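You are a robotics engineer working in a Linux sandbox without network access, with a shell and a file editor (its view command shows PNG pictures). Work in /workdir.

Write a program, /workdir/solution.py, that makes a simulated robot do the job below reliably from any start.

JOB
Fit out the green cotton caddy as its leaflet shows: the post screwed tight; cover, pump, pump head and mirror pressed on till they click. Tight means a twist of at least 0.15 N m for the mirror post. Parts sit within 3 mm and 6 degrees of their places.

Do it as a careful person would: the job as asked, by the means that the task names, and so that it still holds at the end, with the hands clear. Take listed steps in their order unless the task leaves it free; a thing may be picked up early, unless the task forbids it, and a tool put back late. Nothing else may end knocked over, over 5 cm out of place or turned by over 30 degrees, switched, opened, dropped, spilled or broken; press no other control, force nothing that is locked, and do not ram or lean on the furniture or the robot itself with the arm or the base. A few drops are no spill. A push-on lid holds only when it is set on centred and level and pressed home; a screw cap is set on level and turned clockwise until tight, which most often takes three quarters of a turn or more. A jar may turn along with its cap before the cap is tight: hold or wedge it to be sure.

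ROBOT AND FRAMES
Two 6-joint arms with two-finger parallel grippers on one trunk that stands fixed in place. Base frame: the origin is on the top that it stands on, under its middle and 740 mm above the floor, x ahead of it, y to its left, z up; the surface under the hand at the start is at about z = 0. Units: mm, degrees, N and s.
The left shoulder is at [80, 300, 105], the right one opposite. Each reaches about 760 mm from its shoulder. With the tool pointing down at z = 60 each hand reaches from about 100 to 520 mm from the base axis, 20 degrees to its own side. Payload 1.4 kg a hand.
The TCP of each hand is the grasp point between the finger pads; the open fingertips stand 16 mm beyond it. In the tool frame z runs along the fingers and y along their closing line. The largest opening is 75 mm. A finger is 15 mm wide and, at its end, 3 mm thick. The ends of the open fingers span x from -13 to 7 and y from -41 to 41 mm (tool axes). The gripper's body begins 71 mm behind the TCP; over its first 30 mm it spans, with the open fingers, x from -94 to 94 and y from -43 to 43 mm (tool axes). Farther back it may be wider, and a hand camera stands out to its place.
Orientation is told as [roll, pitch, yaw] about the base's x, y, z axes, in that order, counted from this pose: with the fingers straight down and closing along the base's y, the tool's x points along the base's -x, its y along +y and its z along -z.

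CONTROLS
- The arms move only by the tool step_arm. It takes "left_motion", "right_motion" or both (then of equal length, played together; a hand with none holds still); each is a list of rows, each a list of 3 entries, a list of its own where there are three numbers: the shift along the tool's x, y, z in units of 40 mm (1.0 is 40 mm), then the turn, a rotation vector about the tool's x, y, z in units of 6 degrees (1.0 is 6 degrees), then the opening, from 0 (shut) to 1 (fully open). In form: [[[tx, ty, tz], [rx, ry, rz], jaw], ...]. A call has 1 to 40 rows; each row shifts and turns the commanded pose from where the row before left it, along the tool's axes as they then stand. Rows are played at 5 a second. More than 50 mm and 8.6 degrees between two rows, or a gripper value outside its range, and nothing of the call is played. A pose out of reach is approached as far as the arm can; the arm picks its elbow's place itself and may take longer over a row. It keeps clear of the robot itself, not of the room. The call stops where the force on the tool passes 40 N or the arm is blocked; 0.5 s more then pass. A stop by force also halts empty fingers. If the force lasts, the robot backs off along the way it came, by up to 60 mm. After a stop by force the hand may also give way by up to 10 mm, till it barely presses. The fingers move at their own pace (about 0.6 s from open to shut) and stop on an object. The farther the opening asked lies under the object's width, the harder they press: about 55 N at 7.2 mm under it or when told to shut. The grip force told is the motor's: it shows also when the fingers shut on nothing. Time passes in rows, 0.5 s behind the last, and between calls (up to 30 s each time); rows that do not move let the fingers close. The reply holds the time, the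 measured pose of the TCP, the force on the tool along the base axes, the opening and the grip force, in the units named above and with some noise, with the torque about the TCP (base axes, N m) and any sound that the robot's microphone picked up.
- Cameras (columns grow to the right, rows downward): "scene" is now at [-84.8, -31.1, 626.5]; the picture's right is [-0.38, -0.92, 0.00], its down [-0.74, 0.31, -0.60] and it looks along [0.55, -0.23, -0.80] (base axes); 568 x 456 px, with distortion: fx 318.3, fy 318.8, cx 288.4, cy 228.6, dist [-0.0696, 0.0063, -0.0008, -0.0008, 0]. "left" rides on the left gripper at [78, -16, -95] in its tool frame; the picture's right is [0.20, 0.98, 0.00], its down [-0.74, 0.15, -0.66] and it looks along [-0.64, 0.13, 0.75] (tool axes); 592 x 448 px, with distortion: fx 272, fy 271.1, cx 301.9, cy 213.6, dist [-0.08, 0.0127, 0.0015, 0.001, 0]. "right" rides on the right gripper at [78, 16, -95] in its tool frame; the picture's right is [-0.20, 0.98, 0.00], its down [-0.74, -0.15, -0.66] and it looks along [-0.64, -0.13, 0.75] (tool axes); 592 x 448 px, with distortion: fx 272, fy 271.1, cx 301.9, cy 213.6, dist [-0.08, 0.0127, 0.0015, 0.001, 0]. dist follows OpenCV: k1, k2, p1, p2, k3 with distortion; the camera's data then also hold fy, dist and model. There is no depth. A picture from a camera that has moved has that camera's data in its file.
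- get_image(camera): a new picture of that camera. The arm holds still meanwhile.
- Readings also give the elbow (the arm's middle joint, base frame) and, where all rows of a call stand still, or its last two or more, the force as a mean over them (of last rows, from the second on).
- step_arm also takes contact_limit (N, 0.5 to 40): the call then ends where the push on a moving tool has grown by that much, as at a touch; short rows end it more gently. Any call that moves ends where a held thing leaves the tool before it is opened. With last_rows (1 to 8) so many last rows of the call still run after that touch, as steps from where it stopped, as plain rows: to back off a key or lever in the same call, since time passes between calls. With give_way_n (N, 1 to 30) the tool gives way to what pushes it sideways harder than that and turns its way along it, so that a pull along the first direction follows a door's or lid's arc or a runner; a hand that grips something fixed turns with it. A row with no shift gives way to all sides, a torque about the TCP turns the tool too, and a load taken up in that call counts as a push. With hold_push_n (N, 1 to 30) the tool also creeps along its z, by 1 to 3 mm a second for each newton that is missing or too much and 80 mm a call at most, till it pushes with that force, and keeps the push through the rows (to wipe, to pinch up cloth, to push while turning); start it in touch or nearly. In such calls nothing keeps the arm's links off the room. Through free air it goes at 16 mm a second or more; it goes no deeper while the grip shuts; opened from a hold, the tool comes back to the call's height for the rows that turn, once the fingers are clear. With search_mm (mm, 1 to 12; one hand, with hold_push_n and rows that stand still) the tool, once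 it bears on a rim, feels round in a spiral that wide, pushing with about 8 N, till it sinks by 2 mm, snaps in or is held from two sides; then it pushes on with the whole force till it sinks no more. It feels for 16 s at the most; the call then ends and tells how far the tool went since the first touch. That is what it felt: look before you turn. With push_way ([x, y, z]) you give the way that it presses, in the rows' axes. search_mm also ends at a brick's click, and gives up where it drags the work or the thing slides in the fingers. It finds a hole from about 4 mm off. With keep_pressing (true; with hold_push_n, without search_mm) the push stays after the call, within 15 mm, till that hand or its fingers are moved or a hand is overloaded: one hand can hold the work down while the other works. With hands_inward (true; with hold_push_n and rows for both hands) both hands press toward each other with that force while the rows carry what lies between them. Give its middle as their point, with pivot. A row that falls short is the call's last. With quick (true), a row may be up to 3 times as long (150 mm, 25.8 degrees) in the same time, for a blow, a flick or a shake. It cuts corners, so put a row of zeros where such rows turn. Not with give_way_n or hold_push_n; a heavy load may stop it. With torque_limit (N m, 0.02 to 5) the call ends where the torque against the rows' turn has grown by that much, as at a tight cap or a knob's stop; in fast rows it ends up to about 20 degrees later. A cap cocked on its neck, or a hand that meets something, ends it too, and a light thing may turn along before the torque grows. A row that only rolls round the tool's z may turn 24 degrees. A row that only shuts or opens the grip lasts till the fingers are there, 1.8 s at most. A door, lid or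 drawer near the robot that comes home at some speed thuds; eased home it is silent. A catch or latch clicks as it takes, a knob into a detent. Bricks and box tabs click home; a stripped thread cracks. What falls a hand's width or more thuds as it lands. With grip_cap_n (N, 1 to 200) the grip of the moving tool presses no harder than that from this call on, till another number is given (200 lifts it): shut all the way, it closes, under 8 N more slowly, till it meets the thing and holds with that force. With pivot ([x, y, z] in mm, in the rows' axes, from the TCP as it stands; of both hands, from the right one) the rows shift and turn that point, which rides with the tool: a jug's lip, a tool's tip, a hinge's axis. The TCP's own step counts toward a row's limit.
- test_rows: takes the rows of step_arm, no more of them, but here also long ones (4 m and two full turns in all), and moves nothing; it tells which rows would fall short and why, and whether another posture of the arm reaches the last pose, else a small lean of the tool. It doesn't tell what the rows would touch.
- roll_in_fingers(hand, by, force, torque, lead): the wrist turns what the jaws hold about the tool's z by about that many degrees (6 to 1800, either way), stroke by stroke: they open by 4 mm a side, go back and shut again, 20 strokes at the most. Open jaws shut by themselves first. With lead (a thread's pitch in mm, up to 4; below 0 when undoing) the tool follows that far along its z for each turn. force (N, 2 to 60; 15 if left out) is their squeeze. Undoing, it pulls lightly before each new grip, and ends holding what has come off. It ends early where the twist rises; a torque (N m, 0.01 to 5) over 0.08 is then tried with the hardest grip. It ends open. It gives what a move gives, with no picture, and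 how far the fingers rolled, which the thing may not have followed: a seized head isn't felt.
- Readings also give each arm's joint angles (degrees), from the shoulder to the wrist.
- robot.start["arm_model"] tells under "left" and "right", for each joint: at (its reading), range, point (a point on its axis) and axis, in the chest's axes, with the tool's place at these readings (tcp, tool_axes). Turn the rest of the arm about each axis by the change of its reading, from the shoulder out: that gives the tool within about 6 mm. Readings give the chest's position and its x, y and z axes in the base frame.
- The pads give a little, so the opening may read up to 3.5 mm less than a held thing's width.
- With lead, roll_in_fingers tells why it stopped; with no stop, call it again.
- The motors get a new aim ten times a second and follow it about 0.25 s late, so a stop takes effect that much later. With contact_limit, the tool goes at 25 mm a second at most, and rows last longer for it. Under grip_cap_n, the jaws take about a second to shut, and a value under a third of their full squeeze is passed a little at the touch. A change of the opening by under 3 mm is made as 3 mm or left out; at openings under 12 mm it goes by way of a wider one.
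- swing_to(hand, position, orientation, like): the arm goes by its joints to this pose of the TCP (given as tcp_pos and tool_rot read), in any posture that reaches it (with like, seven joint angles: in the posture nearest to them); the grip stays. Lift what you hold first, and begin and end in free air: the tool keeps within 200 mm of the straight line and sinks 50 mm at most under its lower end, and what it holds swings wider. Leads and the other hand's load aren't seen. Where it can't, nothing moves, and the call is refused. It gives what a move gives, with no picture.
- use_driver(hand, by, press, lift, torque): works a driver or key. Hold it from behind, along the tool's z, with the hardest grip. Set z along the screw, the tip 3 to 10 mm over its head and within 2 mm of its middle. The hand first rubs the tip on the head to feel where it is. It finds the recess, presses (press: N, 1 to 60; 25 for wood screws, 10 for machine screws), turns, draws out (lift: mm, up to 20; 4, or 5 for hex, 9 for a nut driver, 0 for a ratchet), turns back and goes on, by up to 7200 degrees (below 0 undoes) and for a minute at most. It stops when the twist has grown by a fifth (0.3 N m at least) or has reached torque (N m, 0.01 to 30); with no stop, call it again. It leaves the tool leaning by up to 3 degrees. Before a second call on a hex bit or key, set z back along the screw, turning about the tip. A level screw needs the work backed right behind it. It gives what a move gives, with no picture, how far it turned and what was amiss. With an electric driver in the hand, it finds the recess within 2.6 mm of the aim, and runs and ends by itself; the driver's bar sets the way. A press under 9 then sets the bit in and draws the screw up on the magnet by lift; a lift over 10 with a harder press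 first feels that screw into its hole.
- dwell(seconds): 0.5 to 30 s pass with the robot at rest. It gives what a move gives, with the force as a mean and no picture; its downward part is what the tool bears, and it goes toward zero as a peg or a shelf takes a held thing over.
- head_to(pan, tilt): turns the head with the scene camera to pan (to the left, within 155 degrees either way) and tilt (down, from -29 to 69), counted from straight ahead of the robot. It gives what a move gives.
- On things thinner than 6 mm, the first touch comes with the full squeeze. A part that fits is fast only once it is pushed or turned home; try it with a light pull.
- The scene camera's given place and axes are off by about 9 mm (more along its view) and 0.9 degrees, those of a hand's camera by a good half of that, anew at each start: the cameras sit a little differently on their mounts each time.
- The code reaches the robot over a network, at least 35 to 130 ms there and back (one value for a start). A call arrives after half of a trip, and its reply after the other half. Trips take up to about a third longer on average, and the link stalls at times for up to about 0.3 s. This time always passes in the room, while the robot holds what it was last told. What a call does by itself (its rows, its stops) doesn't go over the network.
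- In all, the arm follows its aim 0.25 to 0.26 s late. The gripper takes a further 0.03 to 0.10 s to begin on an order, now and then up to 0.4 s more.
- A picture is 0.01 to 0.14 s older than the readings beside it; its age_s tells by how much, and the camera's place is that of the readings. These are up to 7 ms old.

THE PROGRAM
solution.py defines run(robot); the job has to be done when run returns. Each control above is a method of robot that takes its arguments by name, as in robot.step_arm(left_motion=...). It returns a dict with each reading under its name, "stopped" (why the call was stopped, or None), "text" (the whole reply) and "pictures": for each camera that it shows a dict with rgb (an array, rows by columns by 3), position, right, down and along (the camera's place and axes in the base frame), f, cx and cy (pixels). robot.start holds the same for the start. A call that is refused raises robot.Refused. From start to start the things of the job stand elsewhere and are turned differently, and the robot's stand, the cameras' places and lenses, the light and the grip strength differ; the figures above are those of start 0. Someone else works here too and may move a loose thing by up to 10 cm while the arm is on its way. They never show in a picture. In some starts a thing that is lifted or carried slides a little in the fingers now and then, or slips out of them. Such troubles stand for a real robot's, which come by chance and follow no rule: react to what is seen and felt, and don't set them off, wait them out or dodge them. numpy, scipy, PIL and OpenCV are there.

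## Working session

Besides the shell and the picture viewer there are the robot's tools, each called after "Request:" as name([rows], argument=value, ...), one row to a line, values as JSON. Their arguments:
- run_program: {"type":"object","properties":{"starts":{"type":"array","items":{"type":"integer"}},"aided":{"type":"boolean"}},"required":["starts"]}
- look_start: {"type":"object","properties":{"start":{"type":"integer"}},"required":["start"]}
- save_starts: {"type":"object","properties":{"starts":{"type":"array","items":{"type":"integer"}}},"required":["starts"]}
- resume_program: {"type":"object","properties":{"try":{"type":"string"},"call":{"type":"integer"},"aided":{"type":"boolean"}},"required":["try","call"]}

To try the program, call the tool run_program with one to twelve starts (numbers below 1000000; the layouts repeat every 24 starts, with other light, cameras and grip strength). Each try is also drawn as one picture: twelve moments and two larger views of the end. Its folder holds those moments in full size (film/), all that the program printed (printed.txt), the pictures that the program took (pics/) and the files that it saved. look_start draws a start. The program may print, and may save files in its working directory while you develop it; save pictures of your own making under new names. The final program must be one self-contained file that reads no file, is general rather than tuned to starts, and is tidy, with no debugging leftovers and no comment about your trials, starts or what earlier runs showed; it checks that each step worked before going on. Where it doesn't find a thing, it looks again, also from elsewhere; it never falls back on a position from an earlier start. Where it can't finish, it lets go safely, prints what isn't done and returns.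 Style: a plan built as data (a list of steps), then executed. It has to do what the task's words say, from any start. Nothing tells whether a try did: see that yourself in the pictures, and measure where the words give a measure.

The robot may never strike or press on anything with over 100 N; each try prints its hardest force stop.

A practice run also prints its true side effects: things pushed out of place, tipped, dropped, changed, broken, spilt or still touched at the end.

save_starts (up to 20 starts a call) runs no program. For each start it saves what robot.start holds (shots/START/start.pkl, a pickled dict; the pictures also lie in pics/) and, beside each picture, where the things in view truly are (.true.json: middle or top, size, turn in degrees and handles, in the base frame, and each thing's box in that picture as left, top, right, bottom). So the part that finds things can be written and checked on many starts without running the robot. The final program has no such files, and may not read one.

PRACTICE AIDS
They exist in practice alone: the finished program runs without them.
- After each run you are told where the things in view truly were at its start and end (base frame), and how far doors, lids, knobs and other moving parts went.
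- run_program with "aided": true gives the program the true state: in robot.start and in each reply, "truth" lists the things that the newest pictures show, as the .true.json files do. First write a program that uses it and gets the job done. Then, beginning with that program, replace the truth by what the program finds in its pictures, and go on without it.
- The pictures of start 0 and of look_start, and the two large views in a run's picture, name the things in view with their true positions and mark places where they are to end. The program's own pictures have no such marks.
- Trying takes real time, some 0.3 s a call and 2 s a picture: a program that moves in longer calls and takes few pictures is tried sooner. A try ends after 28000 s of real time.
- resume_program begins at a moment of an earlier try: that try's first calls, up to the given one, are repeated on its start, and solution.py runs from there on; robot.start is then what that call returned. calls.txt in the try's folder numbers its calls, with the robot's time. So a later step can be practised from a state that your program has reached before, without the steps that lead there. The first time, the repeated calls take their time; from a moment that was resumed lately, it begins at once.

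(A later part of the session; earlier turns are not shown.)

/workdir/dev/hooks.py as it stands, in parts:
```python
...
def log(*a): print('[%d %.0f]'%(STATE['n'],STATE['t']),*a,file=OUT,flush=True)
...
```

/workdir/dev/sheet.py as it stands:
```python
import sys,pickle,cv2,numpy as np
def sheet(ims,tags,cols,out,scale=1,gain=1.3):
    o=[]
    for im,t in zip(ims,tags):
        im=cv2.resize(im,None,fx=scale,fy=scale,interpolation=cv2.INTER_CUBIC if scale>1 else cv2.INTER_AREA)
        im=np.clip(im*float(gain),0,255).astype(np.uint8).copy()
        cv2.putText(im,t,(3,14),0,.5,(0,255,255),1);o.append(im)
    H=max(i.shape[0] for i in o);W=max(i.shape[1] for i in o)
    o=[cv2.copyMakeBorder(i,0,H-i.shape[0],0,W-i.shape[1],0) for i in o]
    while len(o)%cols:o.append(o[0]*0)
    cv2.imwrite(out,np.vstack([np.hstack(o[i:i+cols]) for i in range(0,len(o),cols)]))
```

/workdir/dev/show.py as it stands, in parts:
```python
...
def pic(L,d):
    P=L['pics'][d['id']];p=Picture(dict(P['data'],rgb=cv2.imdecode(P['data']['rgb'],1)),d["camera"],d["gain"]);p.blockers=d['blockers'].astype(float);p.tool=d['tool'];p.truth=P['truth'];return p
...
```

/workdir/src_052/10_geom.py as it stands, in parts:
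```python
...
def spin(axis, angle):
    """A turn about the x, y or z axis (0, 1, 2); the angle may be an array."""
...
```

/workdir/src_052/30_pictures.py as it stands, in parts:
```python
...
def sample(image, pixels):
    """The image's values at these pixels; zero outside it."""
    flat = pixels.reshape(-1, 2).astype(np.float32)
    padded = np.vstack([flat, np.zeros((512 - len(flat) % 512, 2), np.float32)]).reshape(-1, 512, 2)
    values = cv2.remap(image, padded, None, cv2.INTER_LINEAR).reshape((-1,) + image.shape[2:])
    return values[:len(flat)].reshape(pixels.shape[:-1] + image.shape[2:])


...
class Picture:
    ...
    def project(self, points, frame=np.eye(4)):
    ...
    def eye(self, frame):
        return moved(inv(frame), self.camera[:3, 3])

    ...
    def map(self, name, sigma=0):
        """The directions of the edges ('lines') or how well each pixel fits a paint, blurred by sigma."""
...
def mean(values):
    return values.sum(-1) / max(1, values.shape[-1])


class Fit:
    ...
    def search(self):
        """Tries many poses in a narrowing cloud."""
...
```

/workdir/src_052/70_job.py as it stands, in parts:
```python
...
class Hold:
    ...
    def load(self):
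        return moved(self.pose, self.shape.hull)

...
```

```bash
cd /workdir; cat > dev/pics.py <<'EOF'
# pics.py RUN name[,x0,y0,x1,y1] ... : mosaic of saved pictures (hand pictures turned round)
import sys,cv2,numpy as np
run=sys.argv[1];crop=None;ims=[];cols=4
for a in sys.argv[2:]:
    if a.startswith('c='):crop=list(map(int,a[2:].split(',')));continue
    if a.startswith('k='):cols=int(a[2:]);continue
    im=cv2.imread(f'/workdir/runs/{run}/pics/{a}.png')
    if 'scene' not in a:im=im[::-1,::-1]
    if crop:im=im[crop[1]:crop[3],crop[0]:crop[2]]
    s=1400/cols/im.shape[1];im=cv2.resize(np.ascontiguousarray(im),None,fx=s,fy=s,interpolation=cv2.INTER_CUBIC)
    im=np.clip(im*1.35,0,255).astype(np.uint8);cv2.putText(im,a,(4,14),0,.5,(0,255,255));ims.append(im)
h=max(i.shape[0] for i in ims);w=max(i.shape[1] for i in ims);M=np.zeros((h*((len(ims)+cols-1)//cols),w*cols,3),np.uint8)
for k,i in enumerate(ims):M[k//cols*h:k//cols*h+i.shape[0],k%cols*w:k%cols*w+i.shape[1]]=i
cv2.imwrite('/workdir/v/s.png',M)
EOF
python dev/pics.py 052_start132 c=190,90,400,300 162_right 164_right 166_right 170_right 176_right 179_right 183_right 186_right 189_right 192_right 196_right 205_right; cat runs/052_start132/pics/205_right.json; python - <<'EOF'
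import json,glob
for f in sorted(glob.glob('/workdir/runs/052_start132/pics/*_right.json'))[-16:]:
    d=json.load(open(f));print(f[-14:],d.get('position'),d.get('along'))
EOF
```

```text
{"position": [277.4, -193.4, 228.2], "right": [-0.9978, -0.0643, 0.0122], "down": [-0.0561, 0.9358, 0.3481], "along": [-0.0338, 0.3466, -0.9374], "f": 272.0, "cx": 301.9, "cy": 213.6, "fy": 271.1, "dist": [-0.08, 0.0127, 0.0015, 0.001, 0], "model": "radial", "age_s": 0.043}155_right.json [236.2, -252.8, 213.9] [0.6369, -0.0119, -0.7709]
157_right.json [236.8, -252.6, 180.1] [0.6339, -0.015, -0.7733]
162_right.json [236.7, -252.7, 196.2] [0.6322, -0.013, -0.7746]
164_right.json [292.4, -235.6, 222.7] [-0.0895, 0.6588, -0.747]
166_right.json [291.7, -234.8, 211.5] [-0.0987, 0.6543, -0.7497]
170_right.json [290.2, -235.3, 205.7] [-0.0961, 0.6509, -0.7531]
176_right.json [290.2, -233.2, 207.6] [-0.1011, 0.6343, -0.7664]
179_right.json [287.2, -229.5, 209.2] [-0.0886, 0.6149, -0.7835]
183_right.json [286.1, -224.8, 212.0] [-0.0821, 0.5826, -0.8086]
186_right.json [284.5, -219.6, 215.3] [-0.0815, 0.5453, -0.8343]
189_right.json [282.1, -215.2, 217.9] [-0.0662, 0.5114, -0.8568]
192_right.json [280.0, -209.9, 220.7] [-0.0567, 0.4728, -0.8793]
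196_right.json [278.3, -205.3, 222.9] [-0.05, 0.4405, -0.8963]
199_right.json [276.0, -202.3, 224.2] [-0.0419, 0.4181, -0.9074]
202_right.json [283.0, -198.9, 226.1] [-0.0633, 0.3859, -0.9204]
205_right.json [277.4, -193.4, 228.2] [-0.0338, 0.3466, -0.9374]
```

View /workdir/v/s.png

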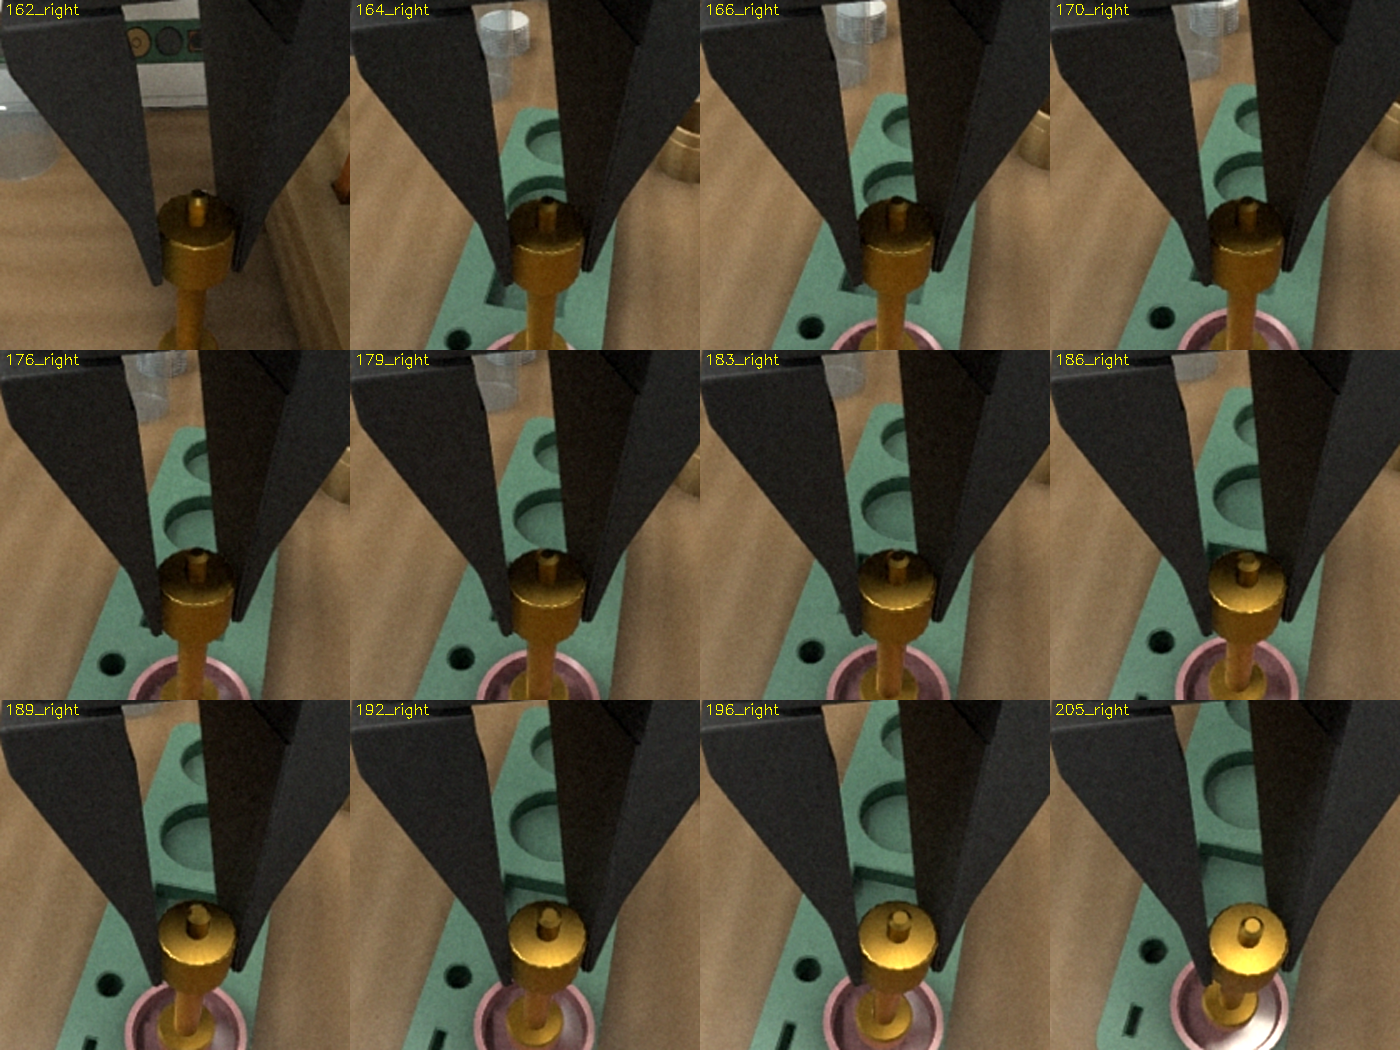

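```bash
cd /workdir; grep -n "log(" src/70_job.py | cut -c1-200; awk '/STEP post/{f=1} /STEP pot/{f=0} f' runs/053_start132/out.txt | cut -c1-170 | head -40
```

```text
92:        log(arm.side, 'misfits', misfits)
98:        log('  fingers', twist(fingers.pose @ arm.camera_in_hand), np.round(fingers[1:], 2).tolist())
151:            log('SURVEY missing', [step.part for step in self.missing()], survey_errors(self))
189:        log('  on seat', step.part, twist(inv(seat) @ match.pose), np.round(match[1:], 2).tolist())
201:                log('  WATCH', name, np.round(match[1:], 2).tolist())
228:        log('  caddy', twist(inv(seat) @ caddy.pose @ inv(self.room.poses['caddy']) @ seat), np.round(caddy[1:], 2).tolist())
234:            log('  host', twist(inv(shift @ seat) @ host.pose @ inv(guess) @ shift @ seat), np.round(host[1:], 2).tolist())
253:        log('  part', name, twist(inv(frame) @ match.pose), np.round(match[1:], 2).tolist())
266:        log('  held', twist(inv(about) @ match.pose @ inv(guess) @ about), np.round(match[1:3], 2).tolist(), 'wide', twist(inv(about) @ slid.pose @ inv(guess) @ about), round(slid.edges, 2), hold.
268:            log('  SLID')
286:        log('  seated', twist(inv(guess) @ match.pose), np.round(match[1:], 2).tolist())
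311:            log('STEP' if arm is None else ' replan', name, choice.arm.side, 'tilt', round(lean(choice.grasp @ DOWN)), 'cost', round(choice.cost, 1), 'goal', choice.goal[:3, 3], round(lean(choice.
352:            log('  grasp off', twist(inv(frame @ choice.grasp) @ picture.tool))
361:        log('  width', width, arm.reading('grip_force'))
377:        log('  at', rim, count(0), hold.foot() - seat[:3, 3])
386:            log('  at', rim, count(), hold.foot() - seat[:3, 3], 'bias', bias, arm.reading('ft_force'))
402:            log('  push', force, hold.foot() - point, arm.reading('ft_force'))
408:        log('  low', hold.foot() - point)
444:        log('  holding', lean(tool @ DOWN), heading(tool @ DOWN), arm.reading('ft_force'))
462:                log('  turn', _, 'z', round(arm.tool()[2, 3], 1), 'twist', round((arm.target - arm.joints())[5] * STIFFNESS[5], 2), arm.reading('ft_torque') * 100)
522:                log('  FALLEN', guess[:3, 3], round(lean(guess)), [(round(float(s.merit), 2), s.pose[:3, 3].round(), round(lean(s.pose))) for s in sorted(found, key=lambda s: -s.merit)[:2]])
533:        log('DRAG', twist(inv(poses['caddy']) @ goal), pinch and pinch[0].side, self.room.distances(way, ['caddy'] + self.fitted).min())
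546:            log('  drag', force, rest, arm.reading('ft_force'), twist(inv(goal @ tool) @ arm.tool()))
585:        log('  down', twist(inv(home) @ arm.tool() @ hold.pose))
616:                log('TROUBLE', trouble)
630:        log(traceback.format_exc())
[121 242] STEP post right tilt 0 cost 2.1 goal [ 276.9 -159.7   22.4] 0
[127 249]   part pump [ 3.   0.1 -0.2  0.   0.   0. ] [0.71, 0.94, 0.0, 117.0, 0.87]
[127 249]   part brush [ 2.7 -0.1  0.  -0.2  0.1  0. ] [0.74, 0.88, 0.16, 96.0, 0.79]
[127 249]   part spatula [ 2.   0.6  0.1  3.4  0.5 -0.4] [0.77, 0.92, 0.0, 64.0, 0.76]
[127 249]   part post [ 0.9  0.7 -0.1  0.   0.   0. ] [0.63, 1.0, 0.0, 183.0, 1.0]
[129 252]   part post [ 0.2  0.8 -0.   0.   0.   0. ] [0.63, 1.0, 0.0, 193.0, 1.0]
[131 255]   part post [ 0.  -0.5 -0.   0.   0.   0. ] [0.64, 0.95, 0.0, 229.0, 1.0]
[131 255]   grasp off [-0.2 -0.2 -1.4 -0.  -0.3  0.2]
[134 260]   width 21.1 30.8
[136 260]   held [-1.   0.2  0.4  0.1 -0.1  0. ] [0.61, 0.83] wide [-0.5  0.3  1.  -0.1  0.1 -0. ] 0.63 21.1
[138 267]   held [-0.9  0.2  0.4  0.1 -0.  -0. ] [0.64, 0.78] wide [-0.4  0.1  1.2  0.1  0.1 -0. ] 0.63 21.1
[138 267]   caddy [-0.  -1.6  0.1 -0.  -0.   0.2] [0.77, 0.91, 0.0, 301.0, 0.56]
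[140 269]   held [-0.8  0.3  0.5  0.   0.  -0. ] [0.63, 0.75] wide [-0.1  0.1  1.5  0.   0.3 -0. ] 0.63 21.1
[140 269]   caddy [-0.3  0.5  0.1 -0.  -0.  -0.1] [0.77, 0.93, 0.0, 302.0, 0.55]
[140 269]   at 10 0 [-0.1  0.1 14.8]
[143 273]   held [-0.9  0.2  0.5  0.3 -0.1  0. ] [0.67, 0.75] wide [-0.3  0.1  1.2  0.3  0.1 -0. ] 0.68 21.1
[143 273]   caddy [-0.3  0.6  0.1 -0.  -0.1 -0.1] [0.77, 0.8, 0.0, 298.0, 0.52]
[143 273]   at 10 1 [ 0.4 -0.5  3.6] bias [0.2 0.1 0. ] [1.2 0.2 1.7]
[145 276]   push 0 [ 0.7 -0.3  3.7] [0.7 0.4 3.2]
[146 277]   low [ 0.5 -0.6  3.6]
[151 292]   holding 30.000000000000018 -3.921611032779132 [-0.1  0.7 12. ]
[152 295]   turn 0 z 107.8 twist 0.08 [5. 8. 7.]
[153 297]   turn 0 z 107.9 twist 0.06 [-6.  4. 10.]
[154 300]   turn 0 z 107.7 twist 0.06 [ -4. -17.  12.]
[155 302]   turn 0 z 107.4 twist 0.07 [-5.  3.  8.]
[163 322]   turn 1 z 108.2 twist 0.1 [-4.  8.  9.]
[164 325]   turn 1 z 108.0 twist 0.07 [  5. -17.   4.]
[165 328]   turn 1 z 108.1 twist 0.09 [-23.  13.  10.]
[166 331]   turn 1 z 108.0 twist 0.02 [-5.  7.  7.]
[174 351]   turn 2 z 107.3 twist 0.08 [-9. 23.  7.]
[175 354]   turn 2 z 107.3 twist 0.05 [-9. 12. 12.]
[176 357]   turn 2 z 107.4 twist 0.12 [-22.  -1.  10.]
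[177 360]   turn 2 z 107.5 twist -0.01 [-14.  30.   7.]
[184 379]   turn 3 z 106.9 twist 0.12 [-9. 16.  9.]
[185 381]   turn 3 z 106.9 twist 0.07 [ 9. 10.  8.]
[186 384]   turn 3 z 106.7 twist 0.06 [ 23. -18.   6.]
[187 387]   turn 3 z 106.4 twist 0.05 [-9. 10.  4.]
[194 406]   turn 4 z 105.6 twist 0.02 [ 19. -12.  10.]
[195 409]   turn 4 z 105.4 twist 0.07 [16.  2.  8.]
[196 412]   turn 4 z 105.6 twist 0.01 [-10.  16.  10.]
```

```bash
cd /workdir; ls runs/052_start131/pics/*.png | tail -75 | xargs -n1 basename | sed 's/.png//' | tr '\n' ' '
```

```text
549_right 551_right 554_right 556_right 559_right 572_scene 573_right 575_right 577_right 578_scene 582_right 584_right 586_right 589_right 603_scene 604_left 606_left 608_left 609_scene 613_left 616_left 618_left 621_left 628_left 640_scene 641_right 643_right 645_right 646_scene 650_right 654_right 656_right 659_right 662_right 665_right 668_right 671_right 674_right 677_right 680_right 683_right 687_right 690_right 693_right 696_right 699_right 702_right 705_right 709_right 717_scene 726_right 735_right 737_right 739_right 747_scene 750_right 762_right 764_right 766_right 773_scene 776_right 792_right 800_right 802_right 804_right 811_scene 814_right 828_right 830_right 832_right 840_scene 843_right 858_right 860_right 862_right 
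```

```bash
cd /workdir; python dev/pics.py 052_start131 c=200,60,410,290 k=5 641_right 643_right 645_right 650_right 654_right 656_right 659_right 662_right 668_right 674_right 683_right 696_right 705_right 709_right 726_right 735_right 737_right 739_right 762_right 766_right; python - <<'EOF'
import re,glob,numpy as np
v=[];pk=[]
for f in sorted(glob.glob('/workdir/runs/0[345]*/out.txt')):
    t=open(f).read();m=re.search(r'STEP post.*?(holding|TROUBLE)',t,re.S)
    if m:
        p=re.findall(r'push (\d+) \[\s*(\S+)\s+(\S+)\s+([-\d.]+)\s*\]',m[0]);
        if p:v.append(float(p[-1][3]))
        if len(p)>1:print(f,p)
print(len(v),np.percentile(v,[0,5,25,50,75,95,100]))
EOF
```

```text
/workdir/runs/033_start61/out.txt [('0', '0.', '-0.4', '6.1'), ('3', '-0.8', '0.5', '5.9'), ('0', '1.3', '-1.7', '4.1')]
69 [2.8  3.2  3.5  3.9  4.2  4.76 5.3 ]
```

View /workdir/v/s.png

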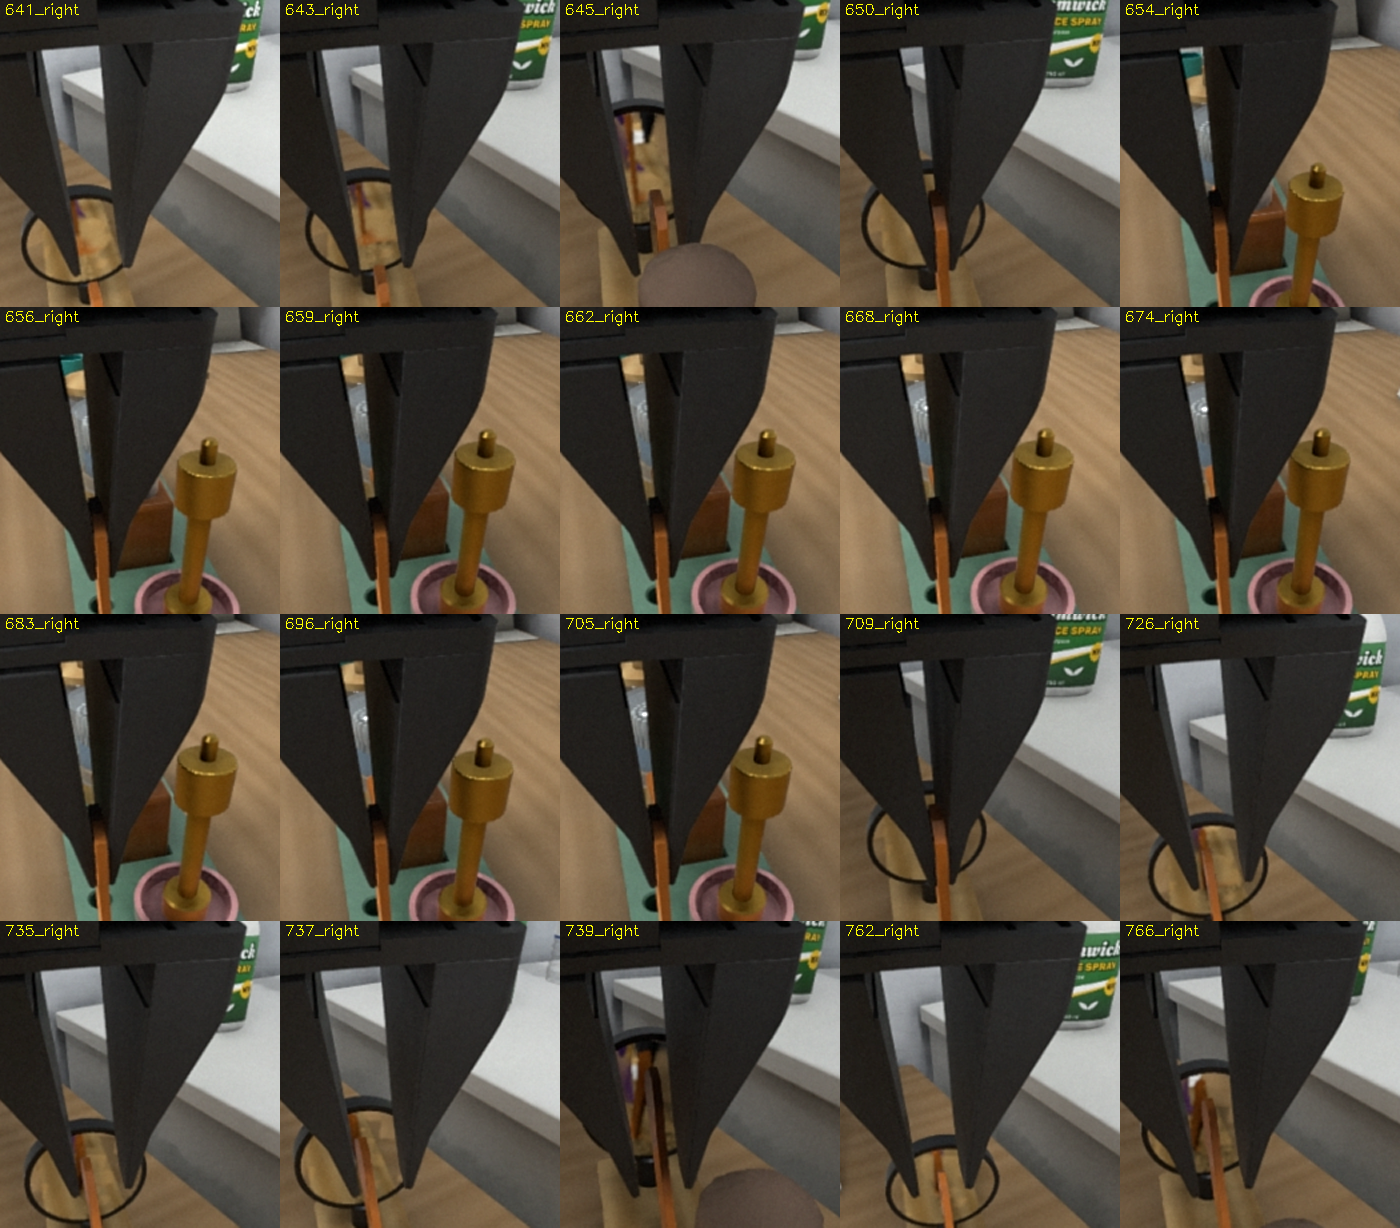

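```bash
cd /workdir; python dev/pics.py 052_start131 c=235,240,305,340 k=8 654_right 656_right 659_right 662_right 665_right 668_right 671_right 674_right 677_right 680_right 683_right 687_right 690_right 693_right 696_right 699_right 702_right 705_right 709_right 650_right; python - <<'EOF'
import re,glob,numpy as np
out=[]
for f in sorted(glob.glob('/workdir/runs/0[345]*/out.txt')):
    t=open(f).read();m=re.search(r'STEP spatula.*?(STEP brush|TROUBLE)',t,re.S)
    if m:
        p=re.findall(r'at 15 (\d+)',m[0]);tilt=re.search(r'tilt (\d+)',m[0])[1]
        out.append((f.split('/')[3][:3]+':'+f.split('/')[3][9:],int(tilt),len(p)-1))
import collections;print(collections.Counter(o[2] for o in out));print([o for o in out if o[2]>2])
EOF
awk '/STEP spatula/{f=1} /STEP brush/{f=0} f' runs/053_start131/out.txt | cut -c1-170 | head -40
```

```text
Counter({1: 54, 2: 13, 3: 3, -1: 2})
[('031:41', 10, 3), ('050:105', 10, 3), ('051:122', 10, 3)]
[550 956] STEP spatula right tilt 10 cost 2.8 goal [ 237.3 -183.8    3. ] 0
[558 970]   part brush [ 0.3 -0.1  0.2 -0.2 -0.   0. ] [0.53, 0.99, 0.1, 94.0, 0.73]
[558 970]   part mirror [ 3.6  1.1 -0.2  0.   0.   0.8] [0.52, 0.26, 0.46, 157.0, 0.7]
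[558 970]   part spatula [ 0.7  2.2 -0.1 -0.3 -0.6  1.6] [0.83, 1.0, 0.0, 62.0, 0.59]
[560 972]   part spatula [ 0.1 -0.9 -0.  -0.8 -0.3 -1.8] [0.68, 0.98, 0.0, 66.0, 0.6]
[562 974]   part spatula [-0.4  0.6 -0.2  0.4  0.1  0.6] [0.56, 0.89, 0.0, 40.0, 0.3]
[562 974]   grasp off [-2.3 -1.7  4.2 -0.2 -0.1  0.2]
[564 976]   part spatula [-0.3  0.8 -0.2  0.6  0.3  0.8] [0.6, 0.91, 0.0, 41.0, 0.31]
[564 976]   grasp off [-2.4 -1.8  1.7  0.6 -0.3  0.8]
[566 978]   part spatula [-0.3  0.2 -0.2  0.3  0.1 -0.4] [0.59, 1.0, 0.0, 41.0, 0.31]
[566 978]   grasp off [-2.   0.3  0.9 -0.2 -0.1 -0.3]
[569 982]   width 3.3 27.4
[571 983]   held [-0.9 -0.2  0.2  0.7  2.4 -1.6] [0.63, 0.73] wide [ 2.2 -0.6 -0.2  1.5 14.7 -1.3] 0.72 3.3
[575 994]   held [-1.2 -0.4  0.4 -0.1  0.5 -0.2] [0.75, 0.68] wide [ 2.8 -0.8 -0.2  0.9 10.5 -0.1] 0.74 3.3
[575 994]   caddy [-1.9  1.2  0.3  0.   0.  -0.1] [0.63, 0.35, 0.0, 164.0, 0.3]
[577 996]   held [-1.  -0.4  0.4 -0.2 -0.3 -0.1] [0.7, 0.62] wide [ 2.7 -0.8 -0.2  1.2 12.9  0.1] 0.72 3.3
[577 996]   caddy [ 0.2  0.5  0.3  0.   0.  -0.2] [0.64, 0.22, 0.03, 179.0, 0.32]
[577 996]   at 15 0 [ 2.3 -2.8 17. ]
[580 1000]   held [-0.8 -0.4  0.3 -0.2  0.5 -0.1] [0.64, 0.61] wide [ 1.9 -0.7 -0.2  1.2 13.  -0. ] 0.71 3.3
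[580 1000]   caddy [-0.4 -0.4  0.1  0.  -0.   0.1] [0.66, 0.45, 0.0, 179.0, 0.32]
[580 1000]   at 15 1 [ 3.8 -0.3 15.7] bias [-1.8  0.9  0. ] [ 2.3  0.  11.3]
[583 1004]   held [-0.5  0.   0.2  0.  -0.9  0.2] [0.72, 0.62] wide [ 3.7 -0.4 -0.2  1.3 13.2 -0.2] 0.74 3.3
[583 1004]   caddy [-0.6 -0.4  0.4  0.  -0.   0.1] [0.65, 0.31, 0.0, 171.0, 0.3]
[583 1004]   at 15 2 [-0.3 -0.7  5.3] bias [-2.7  2.4  0. ] [ 1.5 -0.5  2.1]
[585 1007]   push 3 [ 1.2 -1.5 -0.9] [-1.7 -0.4  4.1]
[586 1008]   low [ 1.5 -1.3 -0.6]
[590 1012]   caddy [ 0.4  0.   0.3  0.   0.  -0.1] [0.65, 0.25, 0.13, 186.0, 0.35]
[590 1012]   seated [-0.7 -0.4 -6.7  0.1 -2.5 -0.8] [0.65, 0.81, 0.03, 76.0, 0.75]
[590 1012]   true [(array([114.1, -26.3,   3. ]), 0)]
[590 1012] SNAP 13
```

View /workdir/v/s.png

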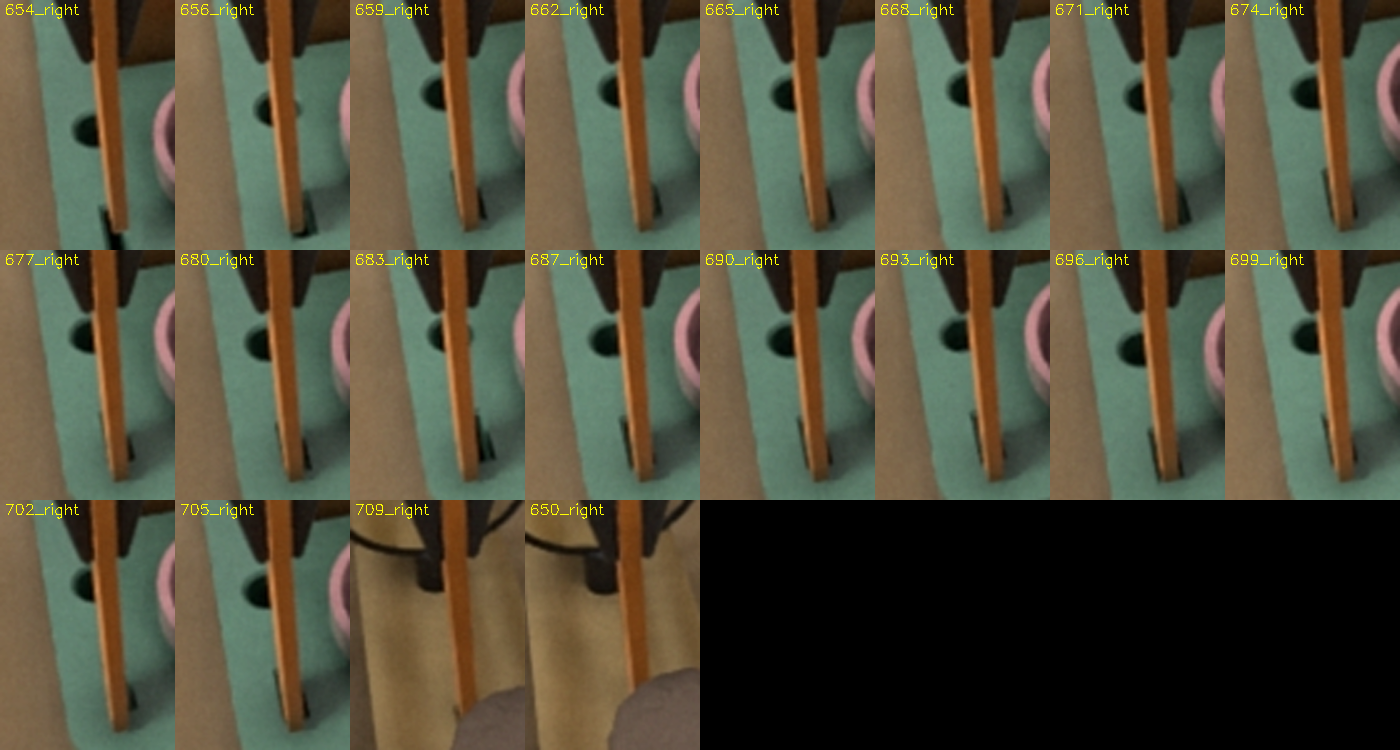

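```bash
cd /workdir; cat dev/lib.py | head -30; cat dev/hooks.py | head -90
```

```text
import glob,pickle,sys,time
for _f in sorted(glob.glob('/workdir/src/*.py'))+['/workdir/dev/dims.py']: exec(compile(open(_f).read(),_f,'exec'))
from sheet import sheet
np.set_printoptions(precision=2,suppress=True,linewidth=200)
def camT(d):
    u,_,v=np.linalg.svd(np.array([d['right'],d['down'],d['along']]).T);return pose(d['position'],u@v)
def draw(p,items,scale=3,pad=25,size=None):
    im=cv2.resize(np.clip(p.rgb[:,:,::-1]*1.15,0,255).astype(np.uint8),None,fx=scale,fy=scale,interpolation=cv2.INTER_CUBIC);U=[]
    for sh,T in items:
        w=p.edges(sh,T);ok=p.unblocked(w.points,T);U.append(w.pixels[ok])
        for u,o in zip(w.pixels[ok],w.outline[ok]):cv2.circle(im,tuple(((u+.5)*scale).astype(int)),1,(0,0,255) if o else (255,255,0),-1)
    U=np.vstack(U)
    if len(U) and pad:
        a=np.maximum(0,(U.min(0)-pad)*scale).astype(int);b=((U.max(0)+pad)*scale).astype(int);im=im[a[1]:b[1],a[0]:b[0]]
    if size:
        k=size/max(im.shape[:2]);im=cv2.resize(im,None,fx=k,fy=k,interpolation=cv2.INTER_AREA)
    return im[::-1,::-1].copy() if p.rgb.shape[1]==592 else im
# ---- development hooks
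import pickle,time as _time,traceback
np.set_printoptions(precision=1,suppress=True,linewidth=220)
OUT=open('out.txt','w');LOG=dict(calls=[],fits=[],pics=[]);STATE=dict(truth={},t=0,n=0)
def log(*a): print('[%d %.0f]'%(STATE['n'],STATE['t']),*a,file=OUT,flush=True)
class Spy:
    def __init__(s,r):
        s.r=r;s.start=r.start;s.Refused=r.Refused;s.note(r.start)
    def note(s,rd):
        seen={}
        for t in rd.get('truth',[]) or []:
            seen.setdefault(t['name'],[]).append(t)
        for n,l in seen.items():
            old=STATE['truth'].get(n)
            if old and len(old)==len(l)==1 and abs(np.array(old[0]['centre'])-l[0]['centre']).max()>1.5 and not STATE.get('quiet')==n:log('   TRUTH',n,old[0]['centre'],'->',l[0]['centre'],'yaw',l[0]['yaw'],'tilt',l[0]['tilt'])
            if not old or len(l)>=len(old):STATE['truth'][n]=l
        STATE['last']=rd.get('truth')
    def __getattr__(s,name):
        def f(**k):
            rd=getattr(s.r,name)(**k);STATE['t']=rd.get('t',STATE['t']);STATE['n']+=name!='test_rows'
            if name=='get_image':
                s.note(rd);d=rd['pictures'][k['camera']];d['id']=len(LOG['pics']);LOG['pics'].append(dict(data=dict(d,rgb=cv2.imencode('.png',d['rgb'])[1]),truth=rd.get('truth'),n=STATE['n']))
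            else:
                LOG['calls'].append(dict(name=name,k=k,n=STATE['n'],rd={a:b for a,b in rd.items() if a not in('pictures','truth')}))
                extra=[l for l in rd['text'].split('\n') if not l.startswith(('t:','left_','right_','chest','head pan','truth')) and 'joints allow' not in l]
                if (extra or rd.get('stopped')) and name!='test_rows':log('   SAYS',name,rd.get('stopped'),' | '.join(extra)[:400])
            return rd
        return f
_match=Fit.match
def _logged(self,*a,**k):
    m=_match(self,*a,**k);name=next((n for n,s in SHAPES.items() if s is self.shape),'hand');p=self.picture
    LOG['fits'].append(dict(name=name,n=STATE['n'],match=tuple(m),guess=self.about@self.local,about=self.about,basis=self.basis,pics=[dict(id=p.data.get('id'),camera=p.camera,gain=p.gain,blockers=p.blockers.astype(np.float32),tool=getattr(p,'tool',None))]))
    return m
Fit.match=_logged
def survey_errors(job):
    tp=true_poses(STATE['last'] or [])
    if 'caddy' not in dict(tp):return {n:T[:2,3].round().tolist() for n,T in job.room.poses.items()}
    E=job.room.poses['caddy']@inv(dict(tp)['caddy'])
    return ' '.join('%s %.0f'%(n[:4],min([apart(F,E@T) for k,T in tp if k==kind(n)],default=-1)) for n,F in job.room.poses.items())
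import base64,zlib
def snapshot(job,k):
    st=dict(k=k,n=STATE['n'],job={a:b for a,b in job.__dict__.items() if a not in('robot','arms','room')},room=job.room.__dict__,
      arms={s:{a:b for a,b in A.__dict__.items() if a not in('robot','reply','twin')} for s,A in job.arms.items()},state={a:b for a,b in STATE.items()})
    LOG.setdefault('snaps',{})[k]=pickle.dumps(st);log('SNAP',k)
def restore(robot):
    if 'arm_model' in robot.start and robot.start.get('t',0)==0 or 'RESUME' not in globals():return None,0
    snaps=[pickle.loads(s) for s in pickle.loads(zlib.decompress(base64.b64decode(RESUME)))]
    st=min(snaps,key=lambda s:abs(s['state']['t']-robot.start['t']));late=abs(st['state']['t']-robot.start['t'])>1.5
    job=Job.__new__(Job);job.__dict__.update(st['job']);job.robot=robot;job.room=Room();job.room.__dict__.update(st['room']);job.arms={}
    for s,d in st['arms'].items():
        A=job.arms[s]=Arm.__new__(Arm);A.__dict__.update(d);A.robot=robot;A.clicked=False;A.reply=robot.start
        if late or not hasattr(A,'doubt'):A.lose_aim();A.opening=max(0,float(A.reading('width')))
    job.arms['left'].twin,job.arms['right'].twin=job.arms['right'],job.arms['left'];job.__dict__.setdefault('view',None);job.__dict__.setdefault('fallen',[]);job.__dict__.setdefault('traces',dict(job.first_poses))
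    STATE.update(st['state']);return job,st['k']
def run(robot):
    t0=_time.time()
    try: main(Spy(robot))
    except Exception: log(traceback.format_exc());print(traceback.format_exc()[-600:])
    finally: log('real s',round(_time.time()-t0));pickle.dump(LOG,open('log.pkl','wb'))
def count(to=None):
    STATE['count']=STATE.get('count',0)+1 if to is None else to;return STATE['count']
```

```bash
cd /workdir/dev; cat > foot.py <<'EOF'
from show import *
def foot(picture,frame,pivot):
    angles=np.arange(-14,14.1,.25)
    frames=pivot@spin(1,angles)@inv(pivot)@frame
    edge=np.array([[6.2*np.sign(picture.eye(frame)[0]),0,z,1] for z in (6,4,2,-2,-4,-6)])
    v=sample(picture.map('orange'),picture.project((frames@edge.T).transpose(0,2,1)[...,:3]))
    c=v@[1,1,1,-1,-1,-1]/3
    top=c>c.max()-.1;return angles[top].mean(),np.ptp(angles[top]),c.max()
def one(run):
    L=load(run);out=[]
    cad={f['n'] for f in L['fits'] if f['name']=='caddy'}
    for f in L['fits']:
        if f['name']=='spatula' and f['basis'].shape==(6,6) and abs(f['basis'][4,4]-2.5)<.01:
            p=pic(L,f['pics'][0]);m=f['match'][0];pivot=m@inv(f['guess'])@f['about']
            out.append((f['n'] in cad,)+foot(p,m,pivot))
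    return run,out
if __name__=='__main__':
    import multiprocessing as mp,os
    runs=[os.path.basename(r) for r in sorted(glob.glob('/workdir/runs/05[013]_*')+glob.glob('/workdir/runs/039_*')) if os.path.exists(r+'/log.pkl')]
    for run,out in mp.Pool(4).map(one,runs):print(run,' '.join('%s%.1f/%.0f/%.1f'%('' if o[0] else 'L',*o[1:]) for o in out))
EOF
nproc; python foot.py
```

```text
2
039_start82 L0.5/1/1.0 1.1/1/1.0 3.6/1/0.8 10.0/8/0.4
039_start83 L5.1/1/1.0 1.6/1/1.0 9.2/0/0.8 6.6/1/0.7
039_start84 L10.8/1/1.0 0.9/1/1.0 2.5/1/0.9 2.5/1/0.8 7.7/6/0.7
039_start85 L0.6/1/1.0 1.6/1/1.0 4.0/2/0.9 5.4/1/0.9 10.4/3/0.7
039_start86 L1.4/1/1.0 1.2/2/1.0 4.4/2/0.9 6.2/2/0.9
039_start87 L-0.1/1/1.0 13.9/0/0.8 0.0/28/0.0 0.0/28/0.0
039_start88 L4.8/1/1.0 1.2/1/1.0 4.5/12/0.7 9.8/3/0.7
039_start89 L5.9/1/1.0 1.2/2/1.0 5.0/1/0.9 9.6/5/0.6
039_start90 L8.5/1/1.0 1.0/2/1.0 2.6/1/0.9 7.2/2/0.8
039_start91 L-0.4/1/1.0 0.9/1/1.0 2.8/3/0.9 2.8/1/1.0 6.8/2/0.7
039_start96 L5.6/1/1.0 1.1/1/1.0 5.9/12/0.8 7.1/2/0.8
039_start97 L3.6/1/1.0 1.1/1/1.0 2.8/2/0.9 9.6/2/0.3
050_start100 L6.1/1/1.0 1.2/1/1.0 1.5/1/1.0 11.0/2/0.7
050_start101 L6.8/1/1.0 1.0/1/1.0 1.8/1/1.0 9.5/2/0.3
050_start102 L9.9/1/1.0 1.8/1/1.0 2.9/2/0.8 11.1/3/0.6
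050_start103 L10.6/1/1.0 1.4/1/1.0 2.0/2/0.9 6.6/2/0.9
050_start104 L0.4/1/1.0 1.6/1/1.0 2.0/1/0.8 9.5/0/0.8
050_start105 L11.2/1/1.0 0.5/2/1.0 1.9/1/1.0 3.3/13/0.7 1.6/2/0.8 5.5/1/0.9
050_start106 L3.9/1/1.0 1.2/2/1.0 5.5/6/0.8 5.9/1/0.7
050_start107 L0.2/1/1.0 1.5/1/1.0 2.0/1/0.9 10.1/2/0.8
050_start108 L6.4/1/0.9 1.4/1/1.0 2.8/0/0.9 8.6/2/0.9
050_start109 L-0.1/1/1.0 1.1/1/1.0 2.0/1/1.0 9.5/2/0.4
050_start98 L7.6/1/1.0 1.5/1/1.0 1.6/1/0.9 2.0/1/1.0 4.9/1/0.9
050_start99 L1.9/1/1.0 1.4/1/0.9 6.7/6/0.5 9.1/3/0.6
051_start110 L1.4/1/1.0 0.6/1/1.0 1.2/2/1.0 9.1/3/0.6
051_start111 L-0.5/1/1.0 4.9/13/1.0 5.1/1/0.9 0.0/28/0.0
051_start112 L13.9/0/0.5 0.8/2/1.0 1.5/2/1.0 7.2/1/1.0
051_start113 L7.2/1/1.0 6.4/1/1.0 2.5/1/0.9 7.5/6/0.9 8.4/1/0.9
051_start114 L-0.1/1/1.0 1.1/1/1.0 3.5/2/0.9 6.6/2/0.8
051_start120 L13.8/0/1.0 1.2/2/1.0 1.8/2/0.9 9.5/2/0.8
051_start121 L1.4/1/1.0 0.9/1/1.0 0.4/1/1.0 7.1/4/0.8
051_start122 L13.9/0/0.9 1.1/1/1.0 4.1/2/0.9 4.0/2/0.9 3.6/1/0.9 11.9/2/0.4
051_start123 L0.6/1/1.0 1.1/1/1.0 6.0/6/0.7 8.6/2/0.7
051_start124 L2.5/1/1.0 2.0/1/1.0 1.8/0/0.9 2.8/1/0.7 6.0/1/0.9
051_start125 L1.8/1/1.0 1.0/1/1.0 0.6/1/1.0 10.4/2/0.9
053_start127 L7.1/1/0.8 1.5/1/1.0 2.4/1/0.9 1.9/1/0.8 5.6/1/0.9
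053_start131 L9.6/1/1.0 1.4/1/1.0 4.8/1/1.0 5.5/1/0.9 7.9/3/0.7
053_start132 L9.1/1/1.0 1.6/1/1.0 3.9/2/0.9 7.2/2/0.7
053_start21 L5.2/1/1.0 0.4/1/1.0 1.9/1/1.0 4.8/1/1.0
```

```bash
cd /workdir/dev; python - <<'EOF'
s=open('foot.py').read()
s=s.replace("for z in (6,4,2,-2,-4,-6)","for z in (4,2,-2,-4)").replace("v=sample(picture.map('orange'),","v=sample(picture.tone,").replace("c=v@[1,1,1,-1,-1,-1]/3","c=v[...,1]@[1,1,-1,-1]/2/100").replace("top=c>c.max()-.1","top=c>c.max()-.03")
s=s.replace("'%s%.1f/%.0f/%.1f'%('' if o[0] else 'L',*o[1:])","'%s%.1f/%.1f'%('' if o[0] else 'L',o[1],o[3])")
open('foot.py','w').write(s)
EOF
python foot.py
```

```text
039_start82 L0.6/0.2 0.1/0.4 -2.1/0.2 2.2/0.3
039_start83 L4.9/0.2 -0.1/0.5 0.0/0.2 1.5/0.3
039_start84 L9.9/0.2 -0.1/0.5 0.1/0.3 0.1/0.3 3.0/0.3
039_start85 L0.4/0.2 0.1/0.4 -3.8/0.2 -1.1/0.2 3.2/0.3
039_start86 L1.4/0.1 0.0/0.3 -1.4/0.2 2.1/0.2
039_start87 L0.4/0.2 0.2/0.2 0.9/0.2 3.9/0.1
039_start88 L4.9/0.1 0.1/0.3 -1.2/0.2 2.0/0.3
039_start89 L5.8/0.2 -0.1/0.4 0.2/0.2 2.8/0.3
039_start90 L7.8/0.2 -0.1/0.5 0.1/0.3 0.9/0.3
039_start91 L0.0/0.2 -0.1/0.3 0.2/0.3 0.1/0.3 2.4/0.2
039_start96 L5.5/0.2 -0.1/0.3 -0.1/0.2 0.5/0.2
039_start97 L3.6/0.2 0.2/0.3 -0.2/0.2 3.1/0.2
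050_start100 L5.9/0.2 0.1/0.4 -0.8/0.2 4.9/0.2
050_start101 L6.5/0.1 0.4/0.2 0.0/0.2 4.6/0.2
050_start102 L9.2/0.2 0.1/0.4 -0.8/0.2 4.1/0.3
050_start103 L10.2/0.2 0.1/0.5 -1.2/0.2 3.0/0.3
050_start104 L0.4/0.1 0.1/0.3 -0.2/0.2 1.9/0.2
050_start105 L10.8/0.2 0.0/0.3 -0.1/0.2 -0.8/0.2 -0.5/0.3 1.2/0.2
050_start106 L3.8/0.1 -0.1/0.5 -1.6/0.2 3.0/0.3
050_start107 L0.5/0.2 0.1/0.4 -1.4/0.2 2.4/0.2
050_start108 L6.5/0.1 0.1/0.4 -0.1/0.3 3.2/0.2
050_start109 L0.4/0.2 -0.1/0.5 0.1/0.2 3.8/0.2
050_start98 L7.2/0.2 0.1/0.4 -1.0/0.3 -0.6/0.3 1.6/0.3
050_start99 L2.4/0.2 -0.1/0.4 -1.1/0.2 2.2/0.2
051_start110 L1.1/0.2 -0.1/0.5 -0.4/0.4 2.9/0.3
051_start111 L0.2/0.2 1.0/0.3 -0.1/0.2 1.6/0.2
051_start112 L2.7/0.1 0.0/0.4 -0.2/0.3 3.5/0.3
051_start113 L7.0/0.1 4.8/0.2 0.6/0.2 3.6/0.3 4.4/0.2
051_start114 L0.2/0.2 0.1/0.4 0.1/0.3 1.4/0.2
051_start120 L13.8/0.3 0.2/0.4 0.6/0.2 2.0/0.2
051_start121 L1.2/0.1 0.1/0.4 -0.1/0.2 2.0/0.2
051_start122 L13.6/0.2 0.2/0.3 0.1/0.3 0.1/0.3 -0.4/0.3 1.6/0.2
051_start123 L0.6/0.2 0.1/0.4 0.1/0.2 2.9/0.2
051_start124 L2.6/0.2 0.1/0.4 -1.4/0.2 -0.6/0.3 1.6/0.2
051_start125 L1.6/0.1 0.1/0.4 -0.1/0.3 3.0/0.2
053_start127 L7.8/0.1 0.6/0.2 -0.4/0.3 -2.2/0.3 -0.1/0.3
053_start131 L9.5/0.2 0.1/0.5 0.9/0.3 0.1/0.3 3.8/0.3
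053_start132 L9.0/0.2 0.1/0.4 0.1/0.2 3.2/0.3
053_start21 L4.5/0.1 0.0/0.4 -0.2/0.4 2.8/0.3
```

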